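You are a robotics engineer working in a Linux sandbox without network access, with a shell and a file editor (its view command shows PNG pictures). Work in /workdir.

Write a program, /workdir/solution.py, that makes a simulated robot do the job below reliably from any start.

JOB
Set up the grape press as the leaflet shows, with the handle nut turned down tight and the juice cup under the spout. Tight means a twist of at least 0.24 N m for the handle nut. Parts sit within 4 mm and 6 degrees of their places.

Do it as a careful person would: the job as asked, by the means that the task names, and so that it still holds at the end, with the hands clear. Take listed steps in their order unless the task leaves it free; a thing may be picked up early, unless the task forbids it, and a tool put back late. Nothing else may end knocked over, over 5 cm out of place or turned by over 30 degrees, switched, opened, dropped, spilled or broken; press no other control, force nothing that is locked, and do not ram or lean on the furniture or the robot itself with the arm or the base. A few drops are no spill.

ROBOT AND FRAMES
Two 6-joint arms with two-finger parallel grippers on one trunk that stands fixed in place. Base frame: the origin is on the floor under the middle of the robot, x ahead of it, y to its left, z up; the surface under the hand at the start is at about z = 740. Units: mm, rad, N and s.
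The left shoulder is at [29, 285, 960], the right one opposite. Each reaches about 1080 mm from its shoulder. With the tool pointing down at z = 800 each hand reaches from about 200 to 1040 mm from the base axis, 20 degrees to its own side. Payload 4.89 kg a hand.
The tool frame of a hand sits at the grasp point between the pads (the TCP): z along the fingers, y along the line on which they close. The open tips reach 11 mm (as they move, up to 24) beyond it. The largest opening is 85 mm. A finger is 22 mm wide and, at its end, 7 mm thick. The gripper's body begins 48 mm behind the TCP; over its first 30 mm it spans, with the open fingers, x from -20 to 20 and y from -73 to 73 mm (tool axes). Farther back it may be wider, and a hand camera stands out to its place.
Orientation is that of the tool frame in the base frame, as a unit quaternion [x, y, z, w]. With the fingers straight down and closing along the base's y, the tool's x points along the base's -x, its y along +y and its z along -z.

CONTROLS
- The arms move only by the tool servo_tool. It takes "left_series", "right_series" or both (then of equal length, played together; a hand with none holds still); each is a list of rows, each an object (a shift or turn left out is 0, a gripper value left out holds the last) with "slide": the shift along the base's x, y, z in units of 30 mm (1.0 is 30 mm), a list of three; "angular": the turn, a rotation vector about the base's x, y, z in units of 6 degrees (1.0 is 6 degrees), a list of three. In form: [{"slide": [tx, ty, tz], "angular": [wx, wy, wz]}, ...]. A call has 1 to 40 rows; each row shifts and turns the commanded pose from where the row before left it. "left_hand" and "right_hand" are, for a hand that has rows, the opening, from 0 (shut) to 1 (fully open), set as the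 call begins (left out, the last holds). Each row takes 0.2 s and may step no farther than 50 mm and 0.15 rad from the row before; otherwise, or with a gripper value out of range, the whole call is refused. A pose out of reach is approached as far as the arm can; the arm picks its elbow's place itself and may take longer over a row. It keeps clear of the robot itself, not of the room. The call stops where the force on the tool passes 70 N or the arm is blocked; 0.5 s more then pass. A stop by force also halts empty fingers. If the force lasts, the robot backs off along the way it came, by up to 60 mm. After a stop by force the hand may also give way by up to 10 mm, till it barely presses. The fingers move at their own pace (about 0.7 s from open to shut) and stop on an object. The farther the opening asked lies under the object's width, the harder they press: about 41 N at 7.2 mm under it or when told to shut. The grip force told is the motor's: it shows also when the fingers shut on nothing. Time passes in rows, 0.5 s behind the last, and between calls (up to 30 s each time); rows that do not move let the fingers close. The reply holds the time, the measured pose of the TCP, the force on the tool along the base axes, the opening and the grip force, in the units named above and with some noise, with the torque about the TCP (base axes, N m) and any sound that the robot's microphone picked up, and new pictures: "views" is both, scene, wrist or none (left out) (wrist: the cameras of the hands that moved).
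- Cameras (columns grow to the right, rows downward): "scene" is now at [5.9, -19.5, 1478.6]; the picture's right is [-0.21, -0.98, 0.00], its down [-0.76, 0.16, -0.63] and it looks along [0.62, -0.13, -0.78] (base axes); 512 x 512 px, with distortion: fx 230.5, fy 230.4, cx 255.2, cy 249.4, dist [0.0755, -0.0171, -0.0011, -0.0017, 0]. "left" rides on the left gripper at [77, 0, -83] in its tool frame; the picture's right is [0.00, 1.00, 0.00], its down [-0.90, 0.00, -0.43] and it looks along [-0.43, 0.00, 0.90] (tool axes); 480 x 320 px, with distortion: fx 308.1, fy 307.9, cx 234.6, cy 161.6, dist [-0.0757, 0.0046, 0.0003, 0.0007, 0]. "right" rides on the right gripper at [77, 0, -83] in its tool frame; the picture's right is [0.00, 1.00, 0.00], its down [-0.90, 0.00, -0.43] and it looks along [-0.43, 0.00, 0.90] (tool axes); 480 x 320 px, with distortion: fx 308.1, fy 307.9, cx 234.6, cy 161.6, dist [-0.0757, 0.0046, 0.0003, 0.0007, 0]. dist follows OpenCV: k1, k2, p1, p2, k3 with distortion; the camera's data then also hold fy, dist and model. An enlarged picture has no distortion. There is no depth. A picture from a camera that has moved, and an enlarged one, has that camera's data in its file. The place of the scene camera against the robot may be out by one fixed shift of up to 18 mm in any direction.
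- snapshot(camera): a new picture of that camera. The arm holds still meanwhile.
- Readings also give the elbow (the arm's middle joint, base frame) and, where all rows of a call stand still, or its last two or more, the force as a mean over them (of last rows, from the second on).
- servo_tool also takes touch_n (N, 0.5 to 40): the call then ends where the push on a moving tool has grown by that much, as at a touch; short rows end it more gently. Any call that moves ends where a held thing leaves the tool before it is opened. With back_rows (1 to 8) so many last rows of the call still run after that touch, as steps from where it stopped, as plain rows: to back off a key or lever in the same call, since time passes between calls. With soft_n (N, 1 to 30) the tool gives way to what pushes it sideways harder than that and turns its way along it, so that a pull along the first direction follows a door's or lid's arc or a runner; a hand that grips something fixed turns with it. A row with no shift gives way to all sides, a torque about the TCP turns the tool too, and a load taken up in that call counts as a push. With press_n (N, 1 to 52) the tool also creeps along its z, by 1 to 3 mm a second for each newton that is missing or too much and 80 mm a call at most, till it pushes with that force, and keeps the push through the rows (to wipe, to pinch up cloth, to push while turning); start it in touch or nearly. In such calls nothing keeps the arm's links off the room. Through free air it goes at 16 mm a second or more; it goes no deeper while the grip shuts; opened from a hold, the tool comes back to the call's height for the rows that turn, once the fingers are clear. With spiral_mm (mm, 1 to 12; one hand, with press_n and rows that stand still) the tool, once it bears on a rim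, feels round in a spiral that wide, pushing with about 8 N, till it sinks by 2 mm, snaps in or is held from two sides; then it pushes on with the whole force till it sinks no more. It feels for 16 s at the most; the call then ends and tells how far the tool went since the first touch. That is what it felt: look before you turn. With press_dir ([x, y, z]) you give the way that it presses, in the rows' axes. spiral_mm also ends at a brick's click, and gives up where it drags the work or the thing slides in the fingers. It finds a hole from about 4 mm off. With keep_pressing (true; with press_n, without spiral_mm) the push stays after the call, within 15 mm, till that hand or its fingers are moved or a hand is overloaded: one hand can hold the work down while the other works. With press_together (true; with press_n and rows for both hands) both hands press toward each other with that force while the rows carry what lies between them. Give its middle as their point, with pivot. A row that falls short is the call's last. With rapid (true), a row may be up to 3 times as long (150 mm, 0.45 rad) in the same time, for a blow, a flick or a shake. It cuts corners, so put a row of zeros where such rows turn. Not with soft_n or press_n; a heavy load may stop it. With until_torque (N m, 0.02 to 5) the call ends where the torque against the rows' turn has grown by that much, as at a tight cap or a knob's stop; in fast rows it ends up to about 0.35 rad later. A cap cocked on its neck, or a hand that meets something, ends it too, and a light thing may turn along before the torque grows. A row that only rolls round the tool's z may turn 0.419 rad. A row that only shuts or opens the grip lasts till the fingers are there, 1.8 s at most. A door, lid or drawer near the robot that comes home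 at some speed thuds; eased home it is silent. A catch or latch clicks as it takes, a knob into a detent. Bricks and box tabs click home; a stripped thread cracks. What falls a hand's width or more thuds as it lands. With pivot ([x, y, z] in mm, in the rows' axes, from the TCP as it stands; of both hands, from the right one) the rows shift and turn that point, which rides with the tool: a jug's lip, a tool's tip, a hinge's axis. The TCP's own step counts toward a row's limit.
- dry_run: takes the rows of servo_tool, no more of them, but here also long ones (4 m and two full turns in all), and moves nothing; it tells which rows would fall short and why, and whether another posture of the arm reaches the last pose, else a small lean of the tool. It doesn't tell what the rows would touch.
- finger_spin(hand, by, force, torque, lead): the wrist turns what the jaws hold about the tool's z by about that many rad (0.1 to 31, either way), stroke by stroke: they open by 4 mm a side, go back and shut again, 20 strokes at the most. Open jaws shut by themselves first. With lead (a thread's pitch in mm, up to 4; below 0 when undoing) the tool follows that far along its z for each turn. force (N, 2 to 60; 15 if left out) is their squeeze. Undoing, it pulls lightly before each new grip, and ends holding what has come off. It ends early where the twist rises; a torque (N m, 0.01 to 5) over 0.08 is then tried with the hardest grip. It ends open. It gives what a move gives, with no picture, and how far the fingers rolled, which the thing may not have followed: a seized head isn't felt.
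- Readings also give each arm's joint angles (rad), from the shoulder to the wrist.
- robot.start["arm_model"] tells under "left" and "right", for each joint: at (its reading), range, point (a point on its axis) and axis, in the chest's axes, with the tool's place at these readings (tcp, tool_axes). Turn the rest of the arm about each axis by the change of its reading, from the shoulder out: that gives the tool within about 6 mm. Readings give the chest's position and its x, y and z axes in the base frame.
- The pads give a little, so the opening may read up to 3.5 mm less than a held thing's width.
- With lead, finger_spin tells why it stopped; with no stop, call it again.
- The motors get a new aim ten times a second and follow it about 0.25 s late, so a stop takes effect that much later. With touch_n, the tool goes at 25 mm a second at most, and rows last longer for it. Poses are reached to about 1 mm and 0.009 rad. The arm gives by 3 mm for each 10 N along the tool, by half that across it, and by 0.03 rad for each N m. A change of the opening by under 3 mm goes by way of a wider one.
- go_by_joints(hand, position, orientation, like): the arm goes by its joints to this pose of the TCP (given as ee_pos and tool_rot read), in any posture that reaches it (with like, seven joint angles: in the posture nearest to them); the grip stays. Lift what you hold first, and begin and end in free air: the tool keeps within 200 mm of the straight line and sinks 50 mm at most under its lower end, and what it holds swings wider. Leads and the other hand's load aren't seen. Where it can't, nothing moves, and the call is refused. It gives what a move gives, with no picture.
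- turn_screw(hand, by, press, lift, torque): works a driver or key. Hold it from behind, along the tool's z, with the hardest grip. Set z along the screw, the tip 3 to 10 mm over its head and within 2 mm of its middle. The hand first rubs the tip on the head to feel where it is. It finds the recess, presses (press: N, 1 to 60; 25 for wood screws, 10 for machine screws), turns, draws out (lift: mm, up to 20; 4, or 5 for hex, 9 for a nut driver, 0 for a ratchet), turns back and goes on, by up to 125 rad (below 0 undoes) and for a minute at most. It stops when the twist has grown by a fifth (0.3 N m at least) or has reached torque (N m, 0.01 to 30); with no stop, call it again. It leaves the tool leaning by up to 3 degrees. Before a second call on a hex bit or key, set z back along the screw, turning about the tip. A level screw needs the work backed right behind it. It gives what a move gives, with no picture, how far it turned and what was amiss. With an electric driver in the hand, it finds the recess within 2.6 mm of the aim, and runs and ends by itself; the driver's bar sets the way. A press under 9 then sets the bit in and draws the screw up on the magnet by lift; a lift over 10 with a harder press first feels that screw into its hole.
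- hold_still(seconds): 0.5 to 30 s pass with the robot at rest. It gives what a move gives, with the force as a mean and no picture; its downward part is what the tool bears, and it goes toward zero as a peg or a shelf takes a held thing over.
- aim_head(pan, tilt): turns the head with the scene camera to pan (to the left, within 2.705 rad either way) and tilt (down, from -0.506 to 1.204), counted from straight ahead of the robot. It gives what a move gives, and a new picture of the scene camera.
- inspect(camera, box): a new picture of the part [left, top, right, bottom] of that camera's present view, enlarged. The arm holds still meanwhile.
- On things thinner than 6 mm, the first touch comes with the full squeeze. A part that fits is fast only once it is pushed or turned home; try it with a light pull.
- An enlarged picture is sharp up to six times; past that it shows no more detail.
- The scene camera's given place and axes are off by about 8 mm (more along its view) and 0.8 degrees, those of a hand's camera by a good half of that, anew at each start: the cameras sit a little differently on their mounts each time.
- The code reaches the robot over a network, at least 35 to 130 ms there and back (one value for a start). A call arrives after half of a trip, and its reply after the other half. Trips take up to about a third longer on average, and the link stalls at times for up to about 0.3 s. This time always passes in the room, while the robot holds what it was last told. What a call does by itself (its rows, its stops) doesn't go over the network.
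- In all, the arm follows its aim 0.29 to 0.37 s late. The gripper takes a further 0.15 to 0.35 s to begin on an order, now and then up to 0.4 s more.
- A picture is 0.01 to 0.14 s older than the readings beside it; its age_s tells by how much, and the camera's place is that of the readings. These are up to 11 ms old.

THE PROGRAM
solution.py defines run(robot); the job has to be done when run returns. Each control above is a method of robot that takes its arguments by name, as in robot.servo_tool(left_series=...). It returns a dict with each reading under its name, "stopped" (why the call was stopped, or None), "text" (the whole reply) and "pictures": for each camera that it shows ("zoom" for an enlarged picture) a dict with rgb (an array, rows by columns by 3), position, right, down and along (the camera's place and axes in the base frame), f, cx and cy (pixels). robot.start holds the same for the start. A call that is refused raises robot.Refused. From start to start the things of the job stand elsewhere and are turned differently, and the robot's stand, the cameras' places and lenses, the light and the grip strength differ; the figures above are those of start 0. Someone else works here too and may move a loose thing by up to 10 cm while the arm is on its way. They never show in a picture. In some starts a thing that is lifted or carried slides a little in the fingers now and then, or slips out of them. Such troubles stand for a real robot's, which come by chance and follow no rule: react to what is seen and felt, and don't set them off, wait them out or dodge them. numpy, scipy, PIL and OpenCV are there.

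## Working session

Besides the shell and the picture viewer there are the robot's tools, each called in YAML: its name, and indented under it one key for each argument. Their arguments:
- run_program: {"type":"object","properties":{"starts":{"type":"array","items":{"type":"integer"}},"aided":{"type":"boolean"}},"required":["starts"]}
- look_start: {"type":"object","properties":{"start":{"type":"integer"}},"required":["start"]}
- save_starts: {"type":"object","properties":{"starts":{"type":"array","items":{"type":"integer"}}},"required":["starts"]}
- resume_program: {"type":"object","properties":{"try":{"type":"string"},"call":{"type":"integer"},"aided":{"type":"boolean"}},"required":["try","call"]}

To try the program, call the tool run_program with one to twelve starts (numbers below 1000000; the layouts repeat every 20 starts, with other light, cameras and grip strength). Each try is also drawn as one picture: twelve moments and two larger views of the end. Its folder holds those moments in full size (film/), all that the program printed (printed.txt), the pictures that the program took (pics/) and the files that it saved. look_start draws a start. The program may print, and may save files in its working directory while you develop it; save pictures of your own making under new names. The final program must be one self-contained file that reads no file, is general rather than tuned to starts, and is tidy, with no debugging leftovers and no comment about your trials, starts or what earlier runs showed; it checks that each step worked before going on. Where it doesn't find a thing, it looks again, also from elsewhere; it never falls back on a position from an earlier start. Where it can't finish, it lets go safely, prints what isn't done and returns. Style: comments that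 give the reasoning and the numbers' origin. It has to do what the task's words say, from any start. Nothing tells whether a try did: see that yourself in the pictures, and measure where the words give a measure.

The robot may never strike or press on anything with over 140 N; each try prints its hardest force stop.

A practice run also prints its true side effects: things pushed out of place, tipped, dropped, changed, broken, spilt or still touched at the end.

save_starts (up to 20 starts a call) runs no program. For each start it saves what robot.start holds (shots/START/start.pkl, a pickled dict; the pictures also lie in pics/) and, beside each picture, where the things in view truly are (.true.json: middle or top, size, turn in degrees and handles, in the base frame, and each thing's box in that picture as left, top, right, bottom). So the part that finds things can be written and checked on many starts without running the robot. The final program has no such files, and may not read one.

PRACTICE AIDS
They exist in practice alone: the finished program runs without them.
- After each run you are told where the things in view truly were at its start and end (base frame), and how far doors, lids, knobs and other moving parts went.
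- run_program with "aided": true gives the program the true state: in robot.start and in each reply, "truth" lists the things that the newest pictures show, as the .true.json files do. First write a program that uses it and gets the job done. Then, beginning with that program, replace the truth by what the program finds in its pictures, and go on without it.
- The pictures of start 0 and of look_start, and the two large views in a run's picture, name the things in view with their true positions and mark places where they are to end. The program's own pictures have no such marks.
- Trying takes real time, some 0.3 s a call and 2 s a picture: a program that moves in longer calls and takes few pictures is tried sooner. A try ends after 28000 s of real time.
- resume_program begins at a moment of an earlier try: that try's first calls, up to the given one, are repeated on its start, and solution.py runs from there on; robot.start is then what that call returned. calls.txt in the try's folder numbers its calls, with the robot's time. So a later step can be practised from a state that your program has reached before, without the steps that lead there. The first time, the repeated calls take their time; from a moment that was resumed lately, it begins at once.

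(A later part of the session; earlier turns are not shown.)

```bash
cd /workdir && cat src/40_arm.py src/60_job.py
```

```text
# ---------------------------------------------------------------- the arms

class Hold:
    """How a part sits in a hand. It is upright when the tool has this lean and roll; then its
    own frame lies at offset (ahead, left, up) from the TCP and is turned by twist."""

    def __init__(self, kind, width, lean, offset, roll=0.0):
        self.kind, self.width, self.lean, self.roll = kind, width, lean, roll
        self.offset = np.array(offset, float)

    def tool(self, place, heading):
        """The tool pose that has the part upright at this place."""
        return np.r_[place - rot(heading) @ self.offset, heading, self.lean, self.roll]

    def part(self, pose):
        """The part's place and axes at this tool pose."""
        R = rot(*pose[3:]) @ rot(0, self.lean, self.roll).T
        return pose[:3] + R @ self.offset, R

    def point(self):
        """The part's place in the tool frame."""
        return (rot(0, self.lean, self.roll) @ DOWN).T @ self.offset


class Hand:
    """One arm: its pose, its reach, its moves and its camera."""

    def __init__(self, link, name):
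        self.link, self.name = link, name
        self.side = 1 if name == "left" else -1
        self.mount = np.zeros(6)
        self.room = self.foot = self.hold = None    # foot: the room's, as this hand measures it
        start = link.reply
        # The pose reading lies a constant millimetre or so off the frame of the camera's places.
        self.bias = np.zeros(3)
        now = self.pose()
        self.bias = start["pictures"][name]["position"] - now[:3] - axes(now) @ CAMERA

    # Link lengths from robot.start["arm_model"].
    SHOULDER, UPPER, FORE, OFFSET, WRIST, TOOL = (60.0, 420.0, 960.0), 425.0, 392.0, 127.0, 100.0, 242.0

    def read(self, what):
        return self.link.reply[f"{self.name}_{what}"]

    def pose(self):
        R = Rotation.from_quat(self.read("tool_rot")).as_matrix()
        pose = np.r_[self.read("ee_pos") + self.bias, angles(R)]
        middle = self.azimuth(pose)
        pose[3] = middle + wrap(pose[3] - middle)       # the wrist cannot pass the far side
        return pose

    def shoulder(self):
        return np.array(self.SHOULDER) * (1, self.side, 1)

    def azimuth(self, point):
        """The heading of the arm's plane when the wrist is over that point."""
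        out = point[:3] - self.shoulder()
        return bearing(out) + self.side * np.degrees(
            np.arcsin(min(1.0, self.OFFSET / np.hypot(*out[:2]))))

    def links(self, pose):
        """The reach to spare at this pose, and points along the wrist and the forearm."""
        z = axes(pose)[:, 2]
        wrist = pose[:3] - self.TOOL * z
        ahead = way(self.azimuth(wrist))
        across = np.cross(UP, ahead)
        knuckle = wrist - self.WRIST * unit(np.cross(z, across))
        end = knuckle + self.side * self.OFFSET * across
        span = np.linalg.norm(end - self.shoulder())
        bend = np.arccos(np.clip((self.FORE ** 2 + span ** 2 - self.UPPER ** 2)
                                 / (2 * self.FORE * span), -1, 1))
        back = unit(self.shoulder() - end)
        forearm = np.cos(bend) * back + np.sin(bend) * np.cross(across, back)
        points = [wrist, knuckle, (knuckle + end) / 2, end, end + 90 * forearm, end + 180 * forearm]
        return self.UPPER + self.FORE - span, np.array(points)

    def spare(self, pose):
        return self.links(pose)[0]

    def balls(self, pose, opening):
        """Balls that fill the gripper and the wrist (58 mm round its axes) at this pose."""
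        tool, arm = gripper_balls(opening), self.links(pose)[1]
        return np.vstack([np.c_[tool[:, :3] @ axes(pose).T + pose[:3], tool[:, 3]],
                          np.c_[arm, np.full(len(arm), 58.0)]])

    def reaches(self, pose):
        # The last joint turns 175 degrees either way from the arm's plane.
        return self.spare(pose) > 6 and abs(pose[3] - self.azimuth(pose)) < 160

    def travel(self, goal, opening=None):
        """Goes to the goal by the shortest route that is in reach and keeps clear of the room."""
        start, room, hold = self.pose(), self.room, self.hold
        width = hold.width if hold else max(self.read("width"), opening or 0)
        solids, hull = room.solids(), hold.kind.hull() if hold else None

        def gap(pose, headroom=0.0):
            if not self.reaches(pose):
                return -np.inf
            balls = self.balls(pose, width)
            if hold:
                place, R = hold.part(pose)
                balls = np.vstack([balls, np.c_[hull @ R.T + place, np.zeros(len(hull))]])
            lowest = (balls[:, 2] - balls[:, 3]).min() - room.foot[2]
            return min(room.clearance(balls, solids), lowest - headroom)

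        # Level legs keep 12 mm off what is known and 80 mm over the table, for what is not;
        # upright legs may stay as close as their ends are.
        headroom = 68.0 if apart(start, goal) > 60 else 0.0
        close = [min(gap(end) - 1, 5.0) for end in (start, goal)]
        routes = [[start, start, goal, goal]]
        for z in np.r_[start[2], goal[2], np.arange(min(start[2], goal[2]) + 25, TABLE + 480, 25)]:
            up, over = raised(start, z - start[2]), raised(goal, z - goal[2])
            routes.append([start, up, over, goal])
            routes += [[start, up, np.r_[(room.foot + 150 * way(a))[:2], z, turned], over, goal]
                       for a in range(0, 360, 45) for turned in (goal[3:], (start + goal)[3:] / 2)]
        routes.sort(key=lambda route: np.linalg.norm(np.diff(route, axis=0)[:, :3], axis=1).sum())
        for route in routes:
            if (all(gap(pose, headroom) > 12 for pose in route[1:-1])
                    and all(gap(pose, headroom) > 12 for pose in steps(route[1:-1], 15, 6))
                    and all(gap(pose) > least for leg, least in zip((route[:2], route[-2:]), close)
                            for pose in steps(leg, 10, 6))):
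                stopped = self.move(*route[1:], step=30 if hold else 45, opening=opening)
                if stopped:
                    raise Trouble(f"the {self.name} arm was stopped on its way: {stopped}")
                return
        raise Trouble(f"the {self.name} arm has no clear way to {np.round(goal[:3])}")

    def servo(self, rows, opening=None, **options):
        """Plays rows of (shift in mm, turn in degrees); gives why it stopped, or None."""
        series = [{"slide": [float(v) / 30 for v in shift], "angular": [float(v) / 6 for v in turn]}
                  for shift, turn in rows]
        if opening is not None:
            options[f"{self.name}_hand"] = float(np.clip(opening / 85, 0, 1))
        for i in range(0, len(series), 40):
            reply = self.link.call("servo_tool", **{f"{self.name}_series": series[i:i + 40]},
                                   **options)
            if reply["stopped"]:
                return reply["stopped"]
        return None

    def move(self, *poses, step=40.0, **options):
        """Goes through the poses on straight lines, and lets the arm come to rest."""
        rows = []
        for leg in zip([self.pose(), *poses], poses):
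            path = steps(leg, step, 7.0)
            if np.abs(leg[1] - leg[0]).max() > 0.01:
                # The arm lags by a row and a half; a still row keeps it from cutting the corner.
                rows += [(b[:3] - a[:3], turn_between(a, b)) for a, b in zip(path, path[1:])] + [STILL]
        return self.servo(rows + [STILL], **options)

    def settle(self, goal, point=np.zeros(3), within=0.5):
        """Corrects the pose till that point of the tool is where the goal has it.

        A move lands about 1 mm and half a degree off, so smaller turns are not worth making."""
        for _ in range(5):
            now = self.pose()
            turn = turn_between(now, goal)
            miss = goal[:3] + axes(goal) @ point - now[:3] - axes(now) @ point
            if np.linalg.norm(turn) > 0.8:
                self.move(goal)
            elif np.hypot(*miss[:2]) > within or abs(miss[2]) > 2 * within:
                self.servo([(0.8 * miss, np.zeros(3)), STILL])
            else:
                return

    def shift(self, by, step=20.0, **options):
        count = max(1, int(np.ceil(np.linalg.norm(by) / step)))
        return self.servo([(np.asarray(by) / count, np.zeros(3))] * count + [STILL], **options)

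    def look(self, points=None):
        """A picture; with points, enlarged on the part of the view that holds them."""
        box = None
        if points is not None:
            pose = self.pose()
            view = dict(self.link.start["pictures"][self.name],
                        position=pose[:3] + axes(pose) @ CAMERA)
            view["right"], view["down"], view["along"] = (axes(pose) @ CAMERA_AXES).T
            box = zoom_box(Picture(view, self.mount), points)
        return Picture(self.link.picture(self.name, box), self.mount)


STILL = (np.zeros(3), np.zeros(3))
CAMERA_AXES = rot(0, CAMERA_TILT) @ rot(90)


def turn_between(a, b):
    return Rotation.from_matrix(axes(b) @ axes(a).T).as_rotvec(degrees=True)


def steps(poses, length, angle):
    """The poses with more put between them, at most that length and angle apart."""
    path = [poses[0]]
    for a, b in zip(poses, poses[1:]):
        count = int(np.ceil(max(np.linalg.norm(b[:3] - a[:3]) / length,
                                np.linalg.norm(b[3:] - a[3:]) / angle, 1)))
        path += [a + (b - a) * (i + 1) / count for i in range(count)]
    return path


def zoom_box(pic, points):
    """The box with the picture's shape round these points; None if it would hardly enlarge."""
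    size = np.array(pic.rgb.shape[1::-1], float)
    uv = np.clip(pic.project(points), 0, size)
    share = max(((uv.max(0) - uv.min(0) + 8) / size).max(), 1 / 5)
    if share > 0.85:
        return None
    corner = np.clip((uv.max(0) + uv.min(0) - share * size) / 2, 0, size * (1 - share))
    return [int(v) for v in (*corner, *(corner + share * size))]


def view_pose(target, distance, heading, slant):
    """The tool pose whose camera looks at the target, slant degrees off the vertical."""
    pose = np.array([0, 0, 0, heading, slant - CAMERA_TILT, 0.0])
    R = axes(pose)
    pose[:3] = target - distance * (R @ CAMERA_AXES)[:, 2] - R @ CAMERA
    return pose


class Link:
    """The robot, with its newest readings."""

    def __init__(self, robot):
        self.robot, self.start, self.reply = robot, robot.start, robot.start

    def call(self, control, **arguments):
        try:
            reply = getattr(self.robot, control)(**arguments)
        except self.robot.Refused as refusal:
            raise Trouble(f"{control} was refused: {refusal}") from refusal
        if "left_ee_pos" in reply:
            self.reply = reply
        return reply

    def picture(self, camera, box=None):
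        if box is None:
            return self.call("snapshot", camera=camera)["pictures"][camera]
        return self.call("inspect", camera=camera, box=box)["pictures"]["zoom"]


# ---------------------------------------------------------------- the job

# The spindle rises through a part while it is lowered, so the hand leans out of its way, the
# more the deeper the part goes. The offsets put the pads' middle on the part's axis and leave
# about 2 mm under the finger tips.
GRIPS = {STRAINER: Hold(STRAINER, 24, 43, (9, 0, -30)), PLATE: Hold(PLATE, 26, 41, (9, 0, -54)),
         SPACER: Hold(SPACER, 48, 32, (8, 0, -28)), WASHER: Hold(WASHER, 36, 0, (0, 0, -24)),
         NUT: Hold(NUT, 30, 0, (0, 0, -27)), STAVE: Hold(STAVE, 10, 36, (7, 0, -112)),
         HOOP: Hold(HOOP, 18, 36, (7, 61, -32)), CUP: Hold(CUP, 52, 36, (8, 0, -36))}
LOOSE = [STRAINER, PLATE, HOOP, SPACER, SPACER, WASHER, NUT, CUP, RACK]
SURE = 0.6      # true sightings reach a quality of 0.75 and more, look-alikes about 0.5


class Job:
    def __init__(self, robot):
        self.link = Link(robot)
        self.hands = [Hand(self.link, "left"), Hand(self.link, "right")]
        self.busy = None
        self.room = None
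        self.loose = []

    # -------------------------------------------------------- finding

    def park(self, hand):
        goal = np.array([420, hand.side * 520, TABLE + 360, 0, 0, 0.0])
        if hand.room:
            hand.travel(goal)
        else:
            hand.move(raised(hand.pose(), max(0, TABLE + 340 - hand.pose()[2])), goal)

    def use(self, hand):
        if self.busy not in (None, hand):
            self.park(self.busy)
        self.busy = hand

    def view(self, hand, target, distance, turn=0.0, slant=20.0):
        """Brings the camera to look at the target; a flatter view takes less reach."""
        heading = hand.azimuth(target) + turn
        while hand.spare(view_pose(target, distance, heading, slant)) < 25 and slant < 70:
            slant += 3
        self.use(hand)
        hand.travel(view_pose(target, distance, heading, slant))

    def measure_press(self, hand, near):
        pics, rings, half = [], [], 60
        for turn, slant, distance in ((0, 25, 370), (65, 45, 330), (0, 58, 330), (-65, 45, 330), (-20, 25, 370)):
            self.view(hand, near, distance, turn, slant)
            pic = hand.look(circle(RING_OUT + half / 2 + 5, 0).points + near)
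            ring = find_ring(pic, near, half)
            if ring is not None:
                pics.append(pic)
                rings.append(ring)
                near, half = np.r_[ring[:2], TABLE + RING], 15
        hand.mount, ring, miss = calibrate(pics, rings)
        hand.foot = np.r_[ring[:2], ring[2] - RING]
        return ring

    def find_press(self):
        for hand in self.hands:
            self.park(hand)
        near = pan_candidates(Picture(self.link.picture("scene")))[0]
        self.room = Room(near)
        for hand in self.hands:
            hand.room = self.room
        rings = []
        for hand in self.hands:
            rings.append(self.measure_press(hand, near))
            near, self.room.foot = rings[-1][:3], hand.foot
        self.room.foot = np.mean([hand.foot for hand in self.hands], 0)
        yaw = rings[0][3] + wrap(rings[1][3] - rings[0][3], 36) / 2
        self.view(self.busy, self.room.foot, 450)
        pic = self.busy.look()
        marks = np.vstack([line((100, 0, 62), (SPOUT_R, 0, 60), 6).points]
                          + [[105 * way(a) + 4 * UP] * 2 for a in (60, 180, 300)])
        self.room.spout = max(yaw + np.arange(0, 360, 36),
                              key=lambda a: pic.share_of("red", marks @ rot(a).T + self.room.foot))

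    def missing(self):
        kinds = list(LOOSE)
        for thing in self.loose:
            kinds.remove(thing.kind)
        return kinds

    def survey(self):
        for dx, dy in ((-150, -130), (30, -180), (-150, 130), (10, 270), (-150, -300), (-150, 300)):
            if not self.missing():
                return
            target = self.room.foot + (dx, dy, 0)
            hand = self.hands[dy < 0]
            self.view(hand, target, 450, -hand.azimuth(target))
            top = Map(hand.look(), target, 330, 1.5)
            for kind in dict.fromkeys(self.missing()):
                for seen in find(top, kind, hand.foot[2]):
                    if (seen.quality > SURE and kind in self.missing()
                            and all(apart(seen.place, thing.place) > 15 for thing in self.loose)):
                        self.loose.append(seen)
                        self.room.things.append(seen)
        if self.missing():
            raise Trouble("not found: " + ", ".join(kind.name for kind in self.missing()))

    # -------------------------------------------------------- picking

    def best_heading(self, hand, grip, place, headings, opening, without, rise, pic=None):
        """Of these headings, the one with most room for the hand, and its merit in mm."""
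        solids, best = self.room.solids(without), (-np.inf, None)
        middle = hand.azimuth(place)
        for heading in middle + wrap(np.array(headings) - middle):
            pose = grip.tool(place, heading)
            if abs(heading - middle) > 135 or not hand.reaches(raised(pose, rise)):
                continue
            balls = hand.balls(pose, opening)
            if self.room.clearance(balls, solids) < -0.5:
                continue
            body = balls[np.linalg.norm(balls[:, :3] - pose[:3], axis=1) > 45]
            merit = (min(self.room.clearance(body, solids), 25) - abs(heading - middle) / 15
                     + min(hand.spare(raised(pose, rise)), 100) / 5)
            best = max(best, (merit, heading), key=lambda option: option[0])
        return best

    def pick_headings(self, thing):
        return thing.yaw + np.arange(0, 360, thing.kind.period or 10)

    def pick(self, hand, thing):
        grip = GRIPS[thing.kind]
        opening = min(85, grip.width + (14 if thing.kind is STAVE else 26))
        _, heading = self.best_heading(hand, grip, thing.place, self.pick_headings(thing), opening, [thing], 45)
        self.use(hand)
        hand.travel(grip.tool(thing.place + 70 * UP - (thing.kind.radius + 5) * way(heading) * (grip.lean > 0), heading), opening)
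        pic = hand.look(thing.outline().points)
        seen = refine([pic], thing.kind, thing.place, thing.yaw)
        note("close", thing.kind.name, "truth", true_offset(thing.kind, seen.place), seen.place - thing.place, seen.yaw - thing.yaw, seen.quality, pic=pic, outline=seen.outline(), kind=thing.kind.name, place=seen.place, yaw=seen.yaw, err=true_offset(thing.kind, seen.place))
        e = true_offset(thing.kind, seen.place)
        if e is not None and np.linalg.norm(e) > 6:
            note("MOVED", e)
            thing.place = np.r_[seen.place[:2] + e[:2], thing.place[2]]
            return self.pick(hand, thing)
        if thing.kind.period:
            heading += wrap(seen.yaw - heading, 180)
        goal = grip.tool(seen.place, heading)
        hand.move(raised(goal, 50), raised(goal, 30))
        stopped = hand.move(goal, step=5, touch_n=6)
        if stopped:
            raise Trouble(stopped)
        hand.settle(goal, grip.point())
        hand.servo([STILL] * 3, opening=0)
        pose = hand.pose()
        note("grip", hand.read("width"), hand.read("ft_force"), pose - goal)
        hand.hold = Hold(thing.kind, grip.width, pose[4], rot(pose[3]).T @ (seen.place - pose[:3]))
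        hand.hold.offset[1] = grip.offset[1]
        self.room.things.remove(thing)
        if thing in self.loose:
            self.loose.remove(thing)
        stopped = hand.shift(UP * 30, step=10)
        held(hand, "lifted")
        if stopped:
            raise Trouble(stopped)

    def let_go(self, hand, place, yaw, opening):
        hold = hand.hold
        hand.servo([STILL] * 3, opening=opening)
        hand.hold = None
        self.room.things.append(Sighting(hold.kind, place, yaw))
        hand.shift(UP * 32, step=10)

    def choose(self, thing, goal, headings, rise):
        grip = GRIPS[thing.kind]
        def merit(hand):
            return min(self.best_heading(hand, grip, thing.place, self.pick_headings(thing), grip.width + 14, [thing], 75)[0],
                       self.best_heading(hand, grip, goal, headings, grip.width + 12, [], rise)[0]) + 5 * (hand is self.busy)
        return max(self.hands, key=merit)

    def thread(self, kind, level):
        thing = next(thing for thing in self.loose if thing.kind is kind)
        rise = TIP + 16 - level
        hand = self.choose(thing, self.room.foot + level * UP, range(0, 360, 10), rise)
        self.pick(hand, thing)
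        hold, seat = hand.hold, hand.foot + level * UP
        _, heading = self.best_heading(hand, hold, seat, range(0, 360, 10), hold.width + 12, [], rise)
        if kind is NUT:
            heading = hand.azimuth(seat) + 90
        hand.travel(hold.tool(seat + rise * UP, heading))
        held(hand, "over")
        goal = hold.tool(hand.foot + (TIP + 3) * UP, heading)
        hand.move(goal)
        hand.settle(goal, hold.point())
        stopped = hand.shift(-15 * UP, step=3, touch_n=5)
        note("enter", stopped, hold.part(hand.pose())[0] - hand.foot, hand.read("ft_force"))
        if stopped and kind is not NUT:
            hand.servo([STILL] * 3, press_n=10, spiral_mm=5, press_dir=[0, 0, -1])
            note("spiral", self.link.reply["text"].splitlines()[-3:], hold.part(hand.pose())[0] - hand.foot)
        if kind is NUT:
            return hand
        for _ in range(4):
            left = hold.part(hand.pose())[0][2] - seat[2]
            stopped = hand.shift(-(left + 4) * UP, step=5, touch_n=10)
            note("down", stopped, hold.part(hand.pose())[0] - seat, hand.read("ft_force"))
            if hold.part(hand.pose())[0][2] - seat[2] < 5:
                break
        self.let_go(hand, self.room.foot + level * UP, 0, hold.width + 14)

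    def staves(self):
        rack = next(thing for thing in self.loose if thing.kind is RACK)
        waiting = self.waiting
        waiting.sort(key=lambda stave: stave.place[0])
        free = [self.room.spout + a for a in range(18, 360, 36)]
        grip = GRIPS[STAVE]
        def merit(hand, a):
            return self.best_heading(hand, grip, hand.foot + SOCKET_R * way(a) + FLOOR * UP, (a + 90, a - 90), 22, [], 130)[0]
        main = max(self.hands, key=lambda hand: min(hand.spare(grip.tool(stave.place, rack.yaw + 0)) if abs(wrap(rack.yaw)) < 90 else hand.spare(grip.tool(stave.place, rack.yaw + 180)) for stave in waiting))
        other = self.hands[main is self.hands[0]]
        free.sort(key=lambda a: merit(main, a))
        for a in free:
            hand = main if merit(main, a) > 0 else other
            stave = next(s for s in waiting if self.best_heading(hand, grip, s.place, self.pick_headings(s), 24, [s], 100)[0] > -20)
            waiting.remove(stave)
            self.attempt(self.stave, hand, stave, a)

    def attempt(self, f, *a):
        try:
            f(*a)
        except Trouble as t:
            hand = self.busy
            note("TROUBLE", str(t)[:150], hand.pose() - np.r_[self.room.foot, 0, 0, 0], hand.read("width"))
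            print("TROUBLE", hand.hold and hand.hold.kind.name, str(t)[-110:-45], self.link.calls)
            kind = hand.hold and hand.hold.kind
            hand.servo([STILL] * 5, opening=60)
            hand.hold = None
            at = np.r_[hand.pose()[:2], TABLE]
            hand.shift(UP * 60 - 40 * way(hand.azimuth(at)))
            self.view(hand, at, 420)
            note("dropped", pic=hand.look())
            if kind:
                note("lies", [(t["centre"], t.get("size")) for t in self.link.truth if t["name"] == kind.name and apart(t["centre"], at) < 120 and t["centre"][2] not in (801, 855)], at)

    def stave(self, hand, stave, a):
            self.pick(hand, stave)
            hold, seat = hand.hold, hand.foot + SOCKET_R * way(a) + FLOOR * UP
            _, heading = self.best_heading(hand, hold, seat, (a + 90, a - 90), 22, [], 130)
            hand.travel(hold.tool(seat + 35 * UP, heading))
            held(hand, "over")
            goal = hold.tool(seat + 23 * UP, heading)
            hand.move(goal)
            hand.settle(goal, hold.point())
            stopped = hand.shift(-27 * UP, step=3, touch_n=12)
            note("enter", stopped, rot(heading).T @ (hold.part(hand.pose())[0] - seat), hand.read("ft_force"))
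            if hold.part(hand.pose())[0][2] - seat[2] > 5:
                hand.servo([STILL] * 3, press_n=10, spiral_mm=4, press_dir=[0, 0, -1])
                note("spiral", self.link.reply["text"].splitlines()[-3:], rot(heading).T @ (hold.part(hand.pose())[0] - seat))
            self.let_go(hand, seat, a + 90, 22)

    def work(self):
        self.find_press()
        self.survey()
        rack = next(thing for thing in self.loose if thing.kind is RACK)
        self.waiting = [Sighting(STAVE, rack.place + rot(rack.yaw) @ (x, y, RACK_FLOOR), rack.yaw) for x, y in RACK_SLOTS]
        self.room.things += self.waiting
        self.attempt(self.thread, STRAINER, 60)
        self.attempt(self.thread, PLATE, 84)
        self.staves()
        self.attempt(self.hoop)
        self.attempt(self.thread, SPACER, 146)
        self.attempt(self.thread, SPACER, 176)
        self.attempt(self.thread, WASHER, 206)
        self.attempt(self.nut)
        self.attempt(self.cup)
        self.park(self.busy)

    def hoop(self):
        thing = next(thing for thing in self.loose if thing.kind is HOOP)
        hand = self.choose(thing, self.room.foot + 150 * UP, range(0, 360, 10), 105)
        self.pick(hand, thing)
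        hold, seat = hand.hold, hand.foot + 150 * UP
        _, heading = self.best_heading(hand, hold, seat, range(0, 360, 10), hold.width + 12, [], 105)
        hand.travel(hold.tool(seat + 105 * UP, heading))
        held(hand, "over")
        goal = hold.tool(seat + 26 * UP, heading)
        hand.move(goal, step=15)
        hand.settle(goal, hold.point())
        held(hand, "low")
        stopped = hand.shift(-30 * UP, step=3, touch_n=8)
        note("down", stopped, hold.part(hand.pose())[0] - seat, hand.read("ft_force"), hand.read("ft_torque"))
        held(hand, "down")
        self.let_go(hand, seat, 0, hold.width + 10)
        note("after", pic=hand.look())

    def nut(self):
        hand = self.thread(NUT, 214)
        hold = hand.hold
        for stroke in range(1):
            z0 = hold.part(hand.pose())[0][2] - hand.foot[2]
            h0 = hand.pose()[3]
            stopped = hand.servo([(np.zeros(3), -15 * UP)] * 12 + [STILL], press_n=4, until_torque=0.3)
            pose = hand.pose()
            note("turn", stroke, stopped, z0, hold.part(pose)[0] - hand.foot, h0, pose[3], hand.read("ft_force"), hand.read("ft_torque"), hand.read("width"))
            if stroke < 2:
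                note("text", self.link.reply["text"])
                held(hand, "turned")
            if True:
                break
            hand.servo([STILL] * 3, opening=44)
            goal = np.r_[hand.foot[:2], pose[2], pose[3] + 180, 0, 0]
            hand.servo([(20 * UP, np.zeros(3)), STILL] + [(np.zeros(3), 20 * UP)] * 9 + [STILL])
            hand.move(goal)
            hand.settle(goal)
            hand.servo([STILL] * 3, opening=0)
        self.let_go(hand, hand.foot + 214 * UP, pose[3], 44)
        note("after", pic=hand.look())

    def cup(self):
        thing = next(thing for thing in self.loose if thing.kind is CUP)
        seat = self.room.foot + 125.5 * way(self.room.spout)
        heading = wrap(self.room.spout + 180)
        hand = self.choose(thing, seat, [heading], 60)
        self.pick(hand, thing)
        hold = hand.hold
        hand.travel(hold.tool(seat + 45 * way(self.room.spout) + 5 * UP, heading))
        held(hand, "over")
        stopped = hand.move(hold.tool(seat + 4 * UP, heading), step=5, touch_n=5)
        note("slide", stopped)
        stopped = hand.shift(-8 * UP, step=2, touch_n=5)
        note("down", stopped, hold.part(hand.pose())[0] - seat)
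        hand.servo([STILL] * 3, opening=70)
        hand.hold = None
        self.room.things.append(Sighting(CUP, seat, 0))
        hand.shift(60 * way(self.room.spout) + 30 * UP)
        note("after", pic=hand.look())
```

```bash
cd /workdir && cat dev/trace.py dev/data.py dev/lib.py dev/show.py dev/tr.sh; echo ------; cat tmp/v1.py; echo -----; cat tmp/v2.py; echo -----; cat tmp/f9.py tmp/regen.py; ls runs; ls runs/013_* | head -30
```

```text
import pickle, traceback, time
LOG=[]; OUT=open('trace.txt','w'); JOB=[None]
def fmt(a):
    if isinstance(a,(float,np.floating)): return f'{a:.2f}'
    if isinstance(a,(list,np.ndarray)):
        try: return str(np.round(np.array(a,float),1))
        except Exception: return str(a)
    return str(a)
def note(*a,**k):
    link=JOB[0].link
    t=f"[{link.calls} p{link.pics} t{link.reply['clock']:.0f}] "+' '.join(fmt(x) for x in a)
    OUT.write(t+'\n'); OUT.flush()
    if 'pic' in k:
        p=k.pop('pic'); k['pic']=dict(rgb=p.rgb.astype(np.uint8),position=p.p,right=p.R[:,0],down=p.R[:,1],along=p.R[:,2],f=p.f[0],fy=p.f[1],cx=p.c[0],cy=p.c[1],dist=p.dist)
        if 'outline' in k: k['outline']=k['outline'].points
    LOG.append((t,k))
def held(hand,tag):
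    pic=hand.look(); place,R=hand.hold.part(hand.pose()); k=hand.hold.kind
    c=place+R@[0,0,k.height/2]
    T=[t for t in JOB[0].link.truth if t['name']==k.name]
    e=min((rot(hand.pose()[3]).T@(np.array(t['centre'])-c) for t in T),key=np.linalg.norm) if T else None
    note('held',tag,k.name,hand.read('width'),hand.read('ft_force'),hand.read('ft_torque'),'truth',e,pic=pic,pose=hand.pose(),place=place,R=R,kind=k.name,err=e,width=hand.read('width'))
def true_offset(k,place):
    T=[t for t in JOB[0].link.truth if t['name']==k.name]
    return min((np.array(t['centre'])-place-[0,0,k.height/2] for t in T),key=np.linalg.norm) if T else None
_call=Link.call
Link.calls=0; Link.pics=0; Link.truth=[]
def call(self,control,**a):
    r=_call(self,control,**a); self.calls+=1; self.pics+=len(r.get('pictures',{}))>0
    if r.get('truth'): self.truth=r['truth']['things'] if isinstance(r['truth'],dict) else r['truth']
    if 'ound' in r.get('text','') and 'Sound' in r['text'] or 'heard' in r.get('text',''): note('SOUND',[l for l in r['text'].splitlines() if 'heard' in l])
    return r
Link.call=call
def run(robot):
    np.set_printoptions(precision=2,suppress=True,linewidth=200)
    job=Job(robot); JOB[0]=job
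    try: job.work(); print('done',job.link.calls,job.link.reply['clock'],round(time.process_time()))
    except Exception as e: note(traceback.format_exc()); print('FAILED',repr(e)[:300])
    pickle.dump(LOG,open('log.pkl','wb'))
exec(open('/workdir/dev/lib.py').read())
KINDS={k.name:k for k in GRIPS}
def toolpose(p):
    R=p.R@CAMERA_AXES.T; return p.p-R@CAMERA,R
def samples(runs=('013','016')):
    for d in sorted(sum([glob.glob(f'/workdir/runs/{r}_*') for r in runs],[])):
        for t,k in pickle.load(open(d+'/log.pkl','rb')):
            if 'kind' not in k or 'pic' not in k: continue
            p=Picture(k['pic']); kind=KINDS[k['kind']]
            if '] close' in t:
                w=min(85,GRIPS[kind].width+(14 if kind is STAVE else 26)); tp,R=toolpose(p); b=gripper_balls(w); b[:,3]+=4
                p.balls=np.c_[b[:,:3]@R.T+tp,b[:,3]]; yield d[-7:],'close',kind,p,k
            elif k['width']>5:
                b=gripper_balls(k['width']); p.balls=np.c_[b[:,:3]@axes(k['pose']).T+k['pose'][:3],b[:,3]]; yield d[-7:],t.split()[4],kind,p,k
import glob,sys,pickle,json,os
sys.path.insert(0,'/workdir/dev')
for _f in sorted(glob.glob('/workdir/src/*.py')): exec(compile(open(_f).read(),_f,'exec'),globals())
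np.set_printoptions(precision=2,suppress=True,linewidth=220)
def draw(pic,Ps,s=1.5,cols=((0,255,0),(255,0,255),(0,255,255),(255,255,0))):
    im=cv2.resize(np.ascontiguousarray(pic.rgb[...,::-1]).astype(np.uint8),None,fx=s,fy=s,interpolation=cv2.INTER_CUBIC)
    for k,P in enumerate(Ps):
        if isinstance(P,Outline): P=P.points
        for u,v in (pic.project(P)+0.5)*s-0.5:
            if 0<=u<im.shape[1]-1 and 0<=v<im.shape[0]-1: im[int(round(v)),int(round(u))]=cols[k%len(cols)]
    return im[::-1,::-1].copy() if im.shape[0]!=im.shape[1] else im
def grid(ims,cols,out='/workdir/tmp/a.png'):
    h=max(i.shape[0] for i in ims); w=max(i.shape[1] for i in ims); o=[]
    for i in ims:
        c=np.zeros((h,w,3),np.uint8); c[:i.shape[0],:i.shape[1]]=i; o.append(c)
    while len(o)%cols: o.append(np.zeros_like(o[0]))
    cv2.imwrite(out,np.vstack([np.hstack(o[i:i+cols]) for i in range(0,len(o),cols)]))
def loadpic(f,m=np.zeros(6)):
    f=f[:-4] if f.endswith('.png') else f
    d=json.load(open(f+'.json')); d['rgb']=cv2.imread(f+'.png')[...,::-1]; return Picture(d,m)
def truth(s):
    T={}
    for c in ['scene','left','right']:
        for t in json.load(open(f'/workdir/shots/{s%20}/pics/000_{c}.true.json'))['things']: T[(t['name'],tuple(t['centre']))]=t
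    return list(T.values())
def surveys():
    for d in sorted(glob.glob('/workdir/runs/00[89]_start*')):
        s=int(d.split('start')[1]); log=pickle.load(open(d+'/log.pkl','rb')); pics=[]
        for h in ('left','right'):
            g=log[h]; m=g['mount']
            if s in (5,8,10):
                ps=[Picture(x) for x in g['cal']]; near=np.r_[log['left']['ring'][:2],820]; rs=[find_ring(p,near,20) for p in ps]
                m=calibrate(ps,rs)[0]
            pics+=[Picture(x,m) for x in g['survey']]
        yield s,log['left']['ring'],pics
exec(open('/workdir/dev/lib.py').read())
import re
# show.py run pattern [max] [cols] [scale]
d=glob.glob(f'/workdir/runs/{sys.argv[1]}*')[0]; L=pickle.load(open(d+'/log.pkl','rb')); ims=[]
KINDS={k.name:k for k in GRIPS}
sc=float(sys.argv[5]) if len(sys.argv)>5 else 1
for t,k in L:
    if 'pic' in k and re.search(sys.argv[2],t):
        p=Picture(k['pic']); o=k.get('outline')
        if o is None and 'kind' in k: o=KINDS[k['kind']].hull()@k['R'].T+k['place']
        im=cv2.resize(np.ascontiguousarray(p.rgb[...,::-1]).astype(np.uint8),None,fx=sc,fy=sc,interpolation=cv2.INTER_CUBIC)
        if o is not None:
            for u,v in (p.project(o)+0.5)*sc-0.5:
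                if -5<u<2000 and -5<v<2000: cv2.circle(im,(int(round(u)),int(round(v))),1 if sc>=1 else 0,(0,255,0),-1)
        if im.shape[0]!=im.shape[1]: im=im[::-1,::-1].copy()
        cv2.putText(im,t[:60],(2,12),0,0.42,(255,0,255)); ims.append(im)
grid(ims[:int(sys.argv[3]) if len(sys.argv)>3 else 9],int(sys.argv[4]) if len(sys.argv)>4 else 3)
print(len(ims))
#!/bin/bash
# tr.sh run [from-pattern]
f=$(ls -d /workdir/runs/$1*|tail -1)/trace.txt
sed -e 's/stopped in row \([0-9]*\) ([a-z]* hand): the force on the tool changed by as much as was asked; the commanded pose now lies on the row.s line, as far along as the tool got/TOUCH\1/' $f | cut -c1-${W:-260}
------
exec(open('/workdir/dev/data.py').read())
import collections
D=collections.defaultdict(list); ims={}
for d,tag,kind,p,k in samples():
    if tag=='close':
        if k['err'] is not None and np.linalg.norm(k['err'])>8: continue
        hd=bearing(-p.R[:,1]*-1) if False else bearing(np.cross(p.R[:,0],UP)); Rh=rot(hd)
        s=refine(p,kind,k['place'],k['yaw'],4); s=refine(p,kind,s.place,s.yaw,2)
        e=Rh.T@(s.place-k['place']-(k['err'] if k['err'] is not None else 0))
        D[kind.name,tag].append([*e[:2],s.quality]); place,R=s.place,rot(s.yaw)
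    elif tag in('over','lifted'):
        place,R,q=locate(p,kind,k['place'],k['R'],(3,1,4,4 if kind is HOOP else 1,3,1*bool(kind.period)),8,k['pose'][:3])
        c=lambda p_,R_: p_+R_[:,2]*kind.height/2
        e=k['R'].T@(c(place,R)-c(k['place'],k['R']))-(k['err'] if k['err'] is not None else 0)
        D[kind.name,'held'].append([*e,*Rotation.from_matrix(k['R'].T@R).as_rotvec(degrees=True)[:2],q]); tag='held'
    else: continue
    if (kind.name,tag) not in ims:
        o=kind.outline(R.T@(p.p-place)).placed(place,R); o=o[unhidden(p,o.points,p.balls)]
        im=np.ascontiguousarray(p.rgb[...,::-1]).astype(np.uint8)
        for u,v in p.project(o.points): cv2.circle(im,(int(round(u)),int(round(v))),1,(0,255,0),-1)
        ims[kind.name,tag]=cv2.resize(im[::-1,::-1],None,fx=.8,fy=.8,interpolation=cv2.INTER_AREA)
for k in sorted(D): a=np.array(D[k]); print(k,len(a),'mean',a.mean(0),'sd',a.std(0),'minq',a[:,-1].min().round(2))
grid([ims[k] for k in sorted(ims)],4)
-----
exec(open('/workdir/dev/data.py').read())
ims=[]; TR={'_start5':3.5,'_start6':2.5,'_start7':7.5,'start10':0.5,'start12':3.5}
for d,tag,kind,p,k in samples(('016',)):
    if kind is not CUP or d not in TR or tag not in('close','over'): continue
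    hd=bearing(np.cross(p.R[:,0],UP))
    if tag=='close':
        s=refine(p,kind,k['place'],0,4); s=refine(p,kind,s.place,0,2); print(d,TR[d],rot(hd).T@(s.place-k['place']),s.quality)
    place,R=k['place']+TR[d]*way(hd),k.get('R',np.eye(3))
    o=kind.outline(R.T@(p.p-place)).placed(place,R)
    im=np.ascontiguousarray(p.rgb[...,::-1]).astype(np.uint8); uv=p.project(o.points)
    if tag=='over':
        c=uv.mean(0).astype(int); im=cv2.resize(im[c[1]-100:c[1]+60,c[0]-120:c[0]+120],None,fx=2,fy=2,interpolation=cv2.INTER_CUBIC); uv=(uv-(c-[120,100])+.5)*2-.5
    for u,v in uv: cv2.circle(im,(int(round(u)),int(round(v))),1,(0,255,0),-1)
    ims.append(im[::-1,::-1])
grid(ims[:6],3)
-----
exec(open('/workdir/dev/lib.py').read())
import time
S=pickle.load(open('tmp/surv.pkl','rb'))
for s,ring,pics in S:
    t0=time.time(); T=truth(s); sv=[t for t in T if t['name']=='oak stave']; T.append(dict(name='stave rack',centre=np.mean([t['centre'] for t in sv],0)))
    F={}
    for i,p in enumerate(pics):
        c=p.p+p.R[:,2]*(740-p.p[2])/p.R[2,2]; top=Map(p,c,330,1.5)
        for k in (STRAINER,PLATE,HOOP,SPACER,WASHER,CUP,NUT,RACK):
            for f in find(top,k,ring[2]-80):
                L=F.setdefault(k.name,[])
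                for g in L:
                    if apart(g[0].place,f.place)<8: g.append(f); break
                else: L.append([f])
    o=[]
    for n,L in F.items():
        L.sort(key=lambda g:-max(f.quality for f in g)); txt=n.split()[-1]+':'
        for g in L[:4]:
            f=max(g,key=lambda f:f.quality); e=min([apart(t['centre'],f.place) for t in T if t['name']==n] or [-1])
            txt+=f' {f.quality:.2f}x{len(g)}'+(f'({e:.1f})' if 0<=e<5 else '?' if e<0 else '!')
        o.append(txt)
    print(s,' '.join(o),f'{time.time()-t0:.0f}s')
exec(open('/workdir/dev/lib.py').read())
S=list(surveys()); pickle.dump(S,open('tmp/surv.pkl','wb'))
002_start0
003_start0
004_start0
005_start0
006_start0
007_start0
008_start5
008_start8
009_start1
009_start10
009_start15
009_start16
009_start17
009_start2
009_start3
009_start7
010_start0
011_start0
012_start0
013_start1
013_start8
014_start0
015_start0
016_start10
016_start11
016_start12
016_start2
016_start3
016_start4
016_start5
016_start6
016_start7
016_start9
runs/013_start1:
calls.txt
film
film.png
log.pkl
pics
printed.txt
solution.py
trace.txt

runs/013_start8:
calls.txt
film
film.png
log.pkl
pics
printed.txt
solution.py
trace.txt
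```

View /workdir/start0/pics/000_scene.png

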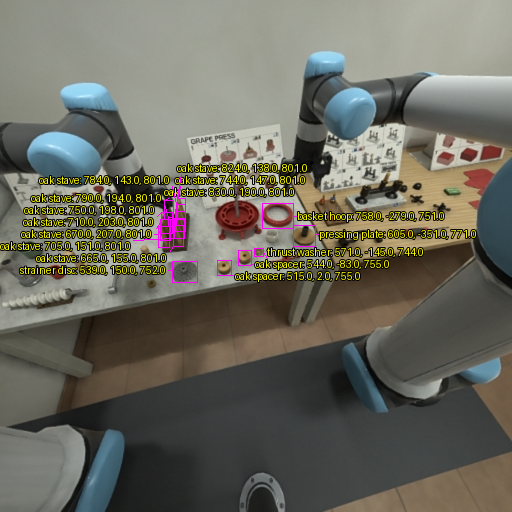

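View /workdir/runs/013_start1/film.png

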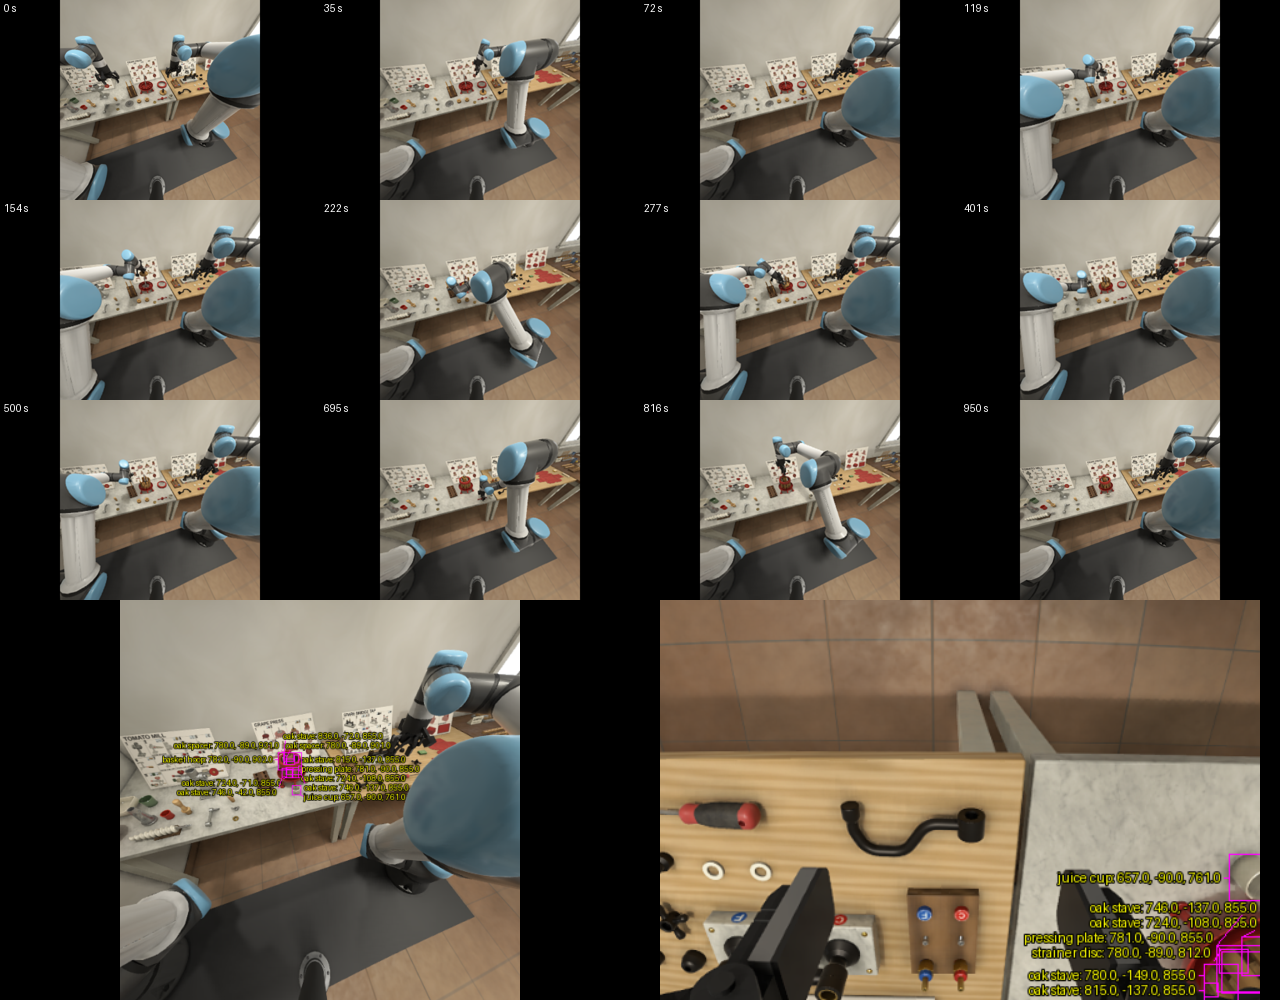

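```bash
cd /workdir && time python tmp/v1.py; W=200 dev/tr.sh 013_start1 | tail -60
```

```text
('basket hoop', 'close') 9 mean [-0.38 -0.38  0.42] sd [0.38 0.64 0.04] minq 0.36
('basket hoop', 'held') 17 mean [ 1.08  0.64 -0.81  2.75 -0.    0.72] sd [1.06 0.55 1.05 1.44 0.77 0.11] minq 0.42
('handle nut', 'close') 9 mean [ 0.1  -0.01  0.76] sd [0.04 0.04 0.03] minq 0.72
('handle nut', 'held') 22 mean [ 0.65 -0.11 -1.2   0.17  0.62  0.78] sd [0.4  0.47 0.82 0.19 0.55 0.04] minq 0.69
('juice cup', 'close') 9 mean [3.03 0.19 0.63] sd [2.44 1.35 0.06] minq 0.51
('juice cup', 'held') 22 mean [ 3.19 -0.01  0.39  0.08  1.44  0.59] sd [2.14 0.51 1.21 0.33 2.06 0.14] minq 0.15
('oak spacer', 'close') 18 mean [-0.18 -0.28  0.81] sd [0.67 0.55 0.06] minq 0.65
('oak spacer', 'held') 41 mean [ 1.06 -0.25  0.31 -0.06 -0.18  0.9 ] sd [0.99 0.65 0.73 0.18 0.76 0.11] minq 0.46
('oak stave', 'close') 90 mean [-0.13 -0.09  0.98] sd [1.08 0.6  0.08] minq 0.46
('oak stave', 'held') 220 mean [ 0.22 -0.19 -0.05 -0.01 -0.05  0.86] sd [0.79 0.57 0.87 0.25 0.44 0.17] minq 0.4
('pressing plate', 'close') 9 mean [-0.35 -0.02  0.54] sd [0.51 0.47 0.08] minq 0.35
('pressing plate', 'held') 22 mean [ 0.76 -0.13 -0.17 -0.08  0.03  0.79] sd [0.48 0.51 0.39 0.23 0.22 0.05] minq 0.69
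('strainer disc', 'close') 9 mean [-0.44  0.08  0.67] sd [0.98 0.53 0.11] minq 0.5
('strainer disc', 'held') 22 mean [ 0.62 -0.17 -0.08 -0.05  0.37  0.77] sd [0.67 0.65 0.37 0.22 0.25 0.06] minq 0.56
('thrust washer', 'close') 9 mean [ 0.48 -0.34  0.7 ] sd [0.64 0.59 0.03] minq 0.65
('thrust washer', 'held') 19 mean [ 0.67 -0.26 -0.12 -0.09  1.45  0.79] sd [0.64 0.62 0.79 0.18 1.02 0.07] minq 0.67
left_width: 22.1
left_grasp_force: 0.2
left_joint angles: [-0.637, -0.346, 0.0, 1.962, 1.614, 1.574, -0.634]
left_elbow: [-52.7, 329.9, 1359.7]
right_ee_pos: [780.0, -89.5, 991.9]
right_tool_rot: [0.606, 0.796, -0.003, 0.002]
right_ft_force: [-4.0, -2.7, 1.7]
right_ft_torque: [-0.1, 0.15, 0.06]
right_width: 30.1
right_grasp_force: 20.7
right_joint angles: [0.262, 0.756, 0.0, 0.906, 1.66, 1.578, 1.564]
right_elbow: [341.1, -338.6, 1272.1]
right joints allow a turn about the tool's z of: [1.396, -4.538]
chest position: [-0.0, -0.1, 959.9]
chest axes: [[1.0, 0.0, 0.0002], [0.0, 1.0, 0.0001], [-0.0002, -0.0001, 1.0]]
head pan, tilt: [-0.286, 0.876]
[373 p71 t717] held turned handle nut 30.10 [-4.  -2.7  1.7] [-0.1  0.2  0.1] truth None
[378 p71 t729] turn 1 None 224.80 [ -0.2  -0.5 223.9] 105.53 -74.47 [ 0.4 -0.1  3.4] [-0.  0.  0.] 30.10
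[378 p71 t729] text clock: 729.1
left_ee_pos: [418.5, 519.7, 1100.5]
left_tool_rot: [-0.002, 1.0, 0.001, -0.001]
left_ft_force: [-0.3, -0.6, -0.2]
left_ft_torque: [0.0, -0.03, -0.02]
left_width: 22.1
left_grasp_force: 0.1
left_joint angles: [-0.637, -0.346, 0.0, 1.962, 1.614, 1.574, -0.634]
left_elbow: [-52.7, 329.9, 1359.7]
right_ee_pos: [780.2, -90.2, 991.4]
right_tool_rot: [0.605, 0.796, 0.0, 0.002]
right_ft_force: [0.4, -0.1, 3.4]
right_ft_torque: [-0.02, 0.01, 0.03]
right_width: 30.1
right_grasp_force: 20.8
right_joint angles: [0.26, 0.752, 0.0, 0.915, 1.667, 1.574, 1.56]
right_elbow: [338.5, -337.9, 1269.6]
right joints allow a turn about the tool's z of: [1.396, -4.538]
chest position: [0.1, -0.0, 959.9]
chest axes: [[1.0, 0.0, 0.0001], [0.0, 1.0, 0.0], [-0.0001, 0.0, 1.0]]
head pan, tilt: [-0.286, 0.876]
[379 p72 t729] held turned handle nut 30.10 [ 0.4 -0.1  3.4] [-0.  0.  0.] truth None
[388 p72 t746] turn 2 None 224.10 [ -0.3  -0.3 223.1] 105.53 -74.63 [-5.9 -3.   3.9] [-0.1  0.   0. ] 30.20
[396 p72 t762] turn 3 None 223.40 [ -0.1  -0.9 222.4] 105.21 -74.40 [-3.5 -5.6  3.8] [-0.2  0.2  0. ] 29.90
[405 p72 t779] turn 4 None 221.80 [ -0.4   0.1 221. ] 105.69 -74.47 [-3.7  0.2  3.8] [-0.   0.1  0. ] 29.70
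[411 p72 t793] turn 5 None 221.60 [ -0.2  -0.2 220. ] 105.53 -74.72 [-2.4 -2.8  3. ] [-0.   0.   0.1] 29.20
[421 p72 t811] turn 6 None 219.90 [ -0.5  -0.3 218.9] 104.86 -74.89 [-4.7 -2.1  3.2] [-0.   0.2  0.1] 28.70
[430 p72 t828] turn 7 None 218.80 [ -0.3   0.2 217.8] 104.95 -74.89 [-0.8 -0.1  3.9] [-0.   0.   0.1] 28.70
[440 p72 t845] turn 8 None 217.80 [ -0.8   0.9 216.8] 104.95 -74.73 [-1.7  3.4  3.4] [0. 0. 0.] 28.50
[448 p72 t861] turn 9 None 216.70 [ -0.4   0.6 215.8] 105.21 -74.80 [-4.6 -0.4  3.4] [-0.1  0.2  0. ] 28.60
[455 p72 t875] turn 10 None 215.80 [ -0.4   0.  214.9] 105.28 -75.21 [-0.7  0.6  3.6] [0.  0.2 0. ] 28.70
[461 p72 t888] turn 11 None 214.60 [ -0.4   0.3 213.8] 105.21 -74.89 [-1.3 -1.5  4. ] [-0.   0.1  0. ] 28.70
[466 p72 t900] turn 12 None 214.50 [ -0.2   0.2 213.5] 105.27 -74.31 [-4.7 -0.3  4.1] [0.  0.1 0.1] 29.00
[471 p72 t910] turn 13 stopped in row 4 (right hand): the torque grew by the amount asked; the commanded pose is now the measured one 213.60 [  0.    0.8 212.2] 105.85 66.59 [-0.2  0.3  0.4] [ 0.   0.
[474 p73 t914] after
[476 p74 t919] close juice cup [ 1.7 -2.4  0. ] -0.00 0.44
[483 p74 t930] grip 51.10 [-0.3 -0.8 -0.3] [-0.4  0.  -0.1  0.1  0.1  0.1]
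[485 p75 t932] held lifted juice cup 51.10 [ 0.1 -0.2 -1.4] [0. 0. 0.] truth [ 0.5  0.7 -0.7]
[487 p76 t937] held over juice cup 51.10 [ 0.5  0.  -0.5] [-0.  0.  0.] truth [ 0.7 -0.  -0.7]
[488 p76 t940] slide None
[489 p76 t942] down TOUCH5 [-0.  -0.   0.5]
[492 p77 t945] after
real	0m23.249s
user	0m21.865s
sys	0m1.012s
```

```bash
cd /workdir && time python tmp/regen.py && time python tmp/f9.py; ls runs/016_start4/pics | head -50; cat runs/016_start4/printed.txt | head
```

```text
Still running in the background as job /tmp/bash_jobs.1000/c9909c6c6b6f (pid 3136).
real	0m7.196s
user	0m6.886s
sys	0m0.933s
```

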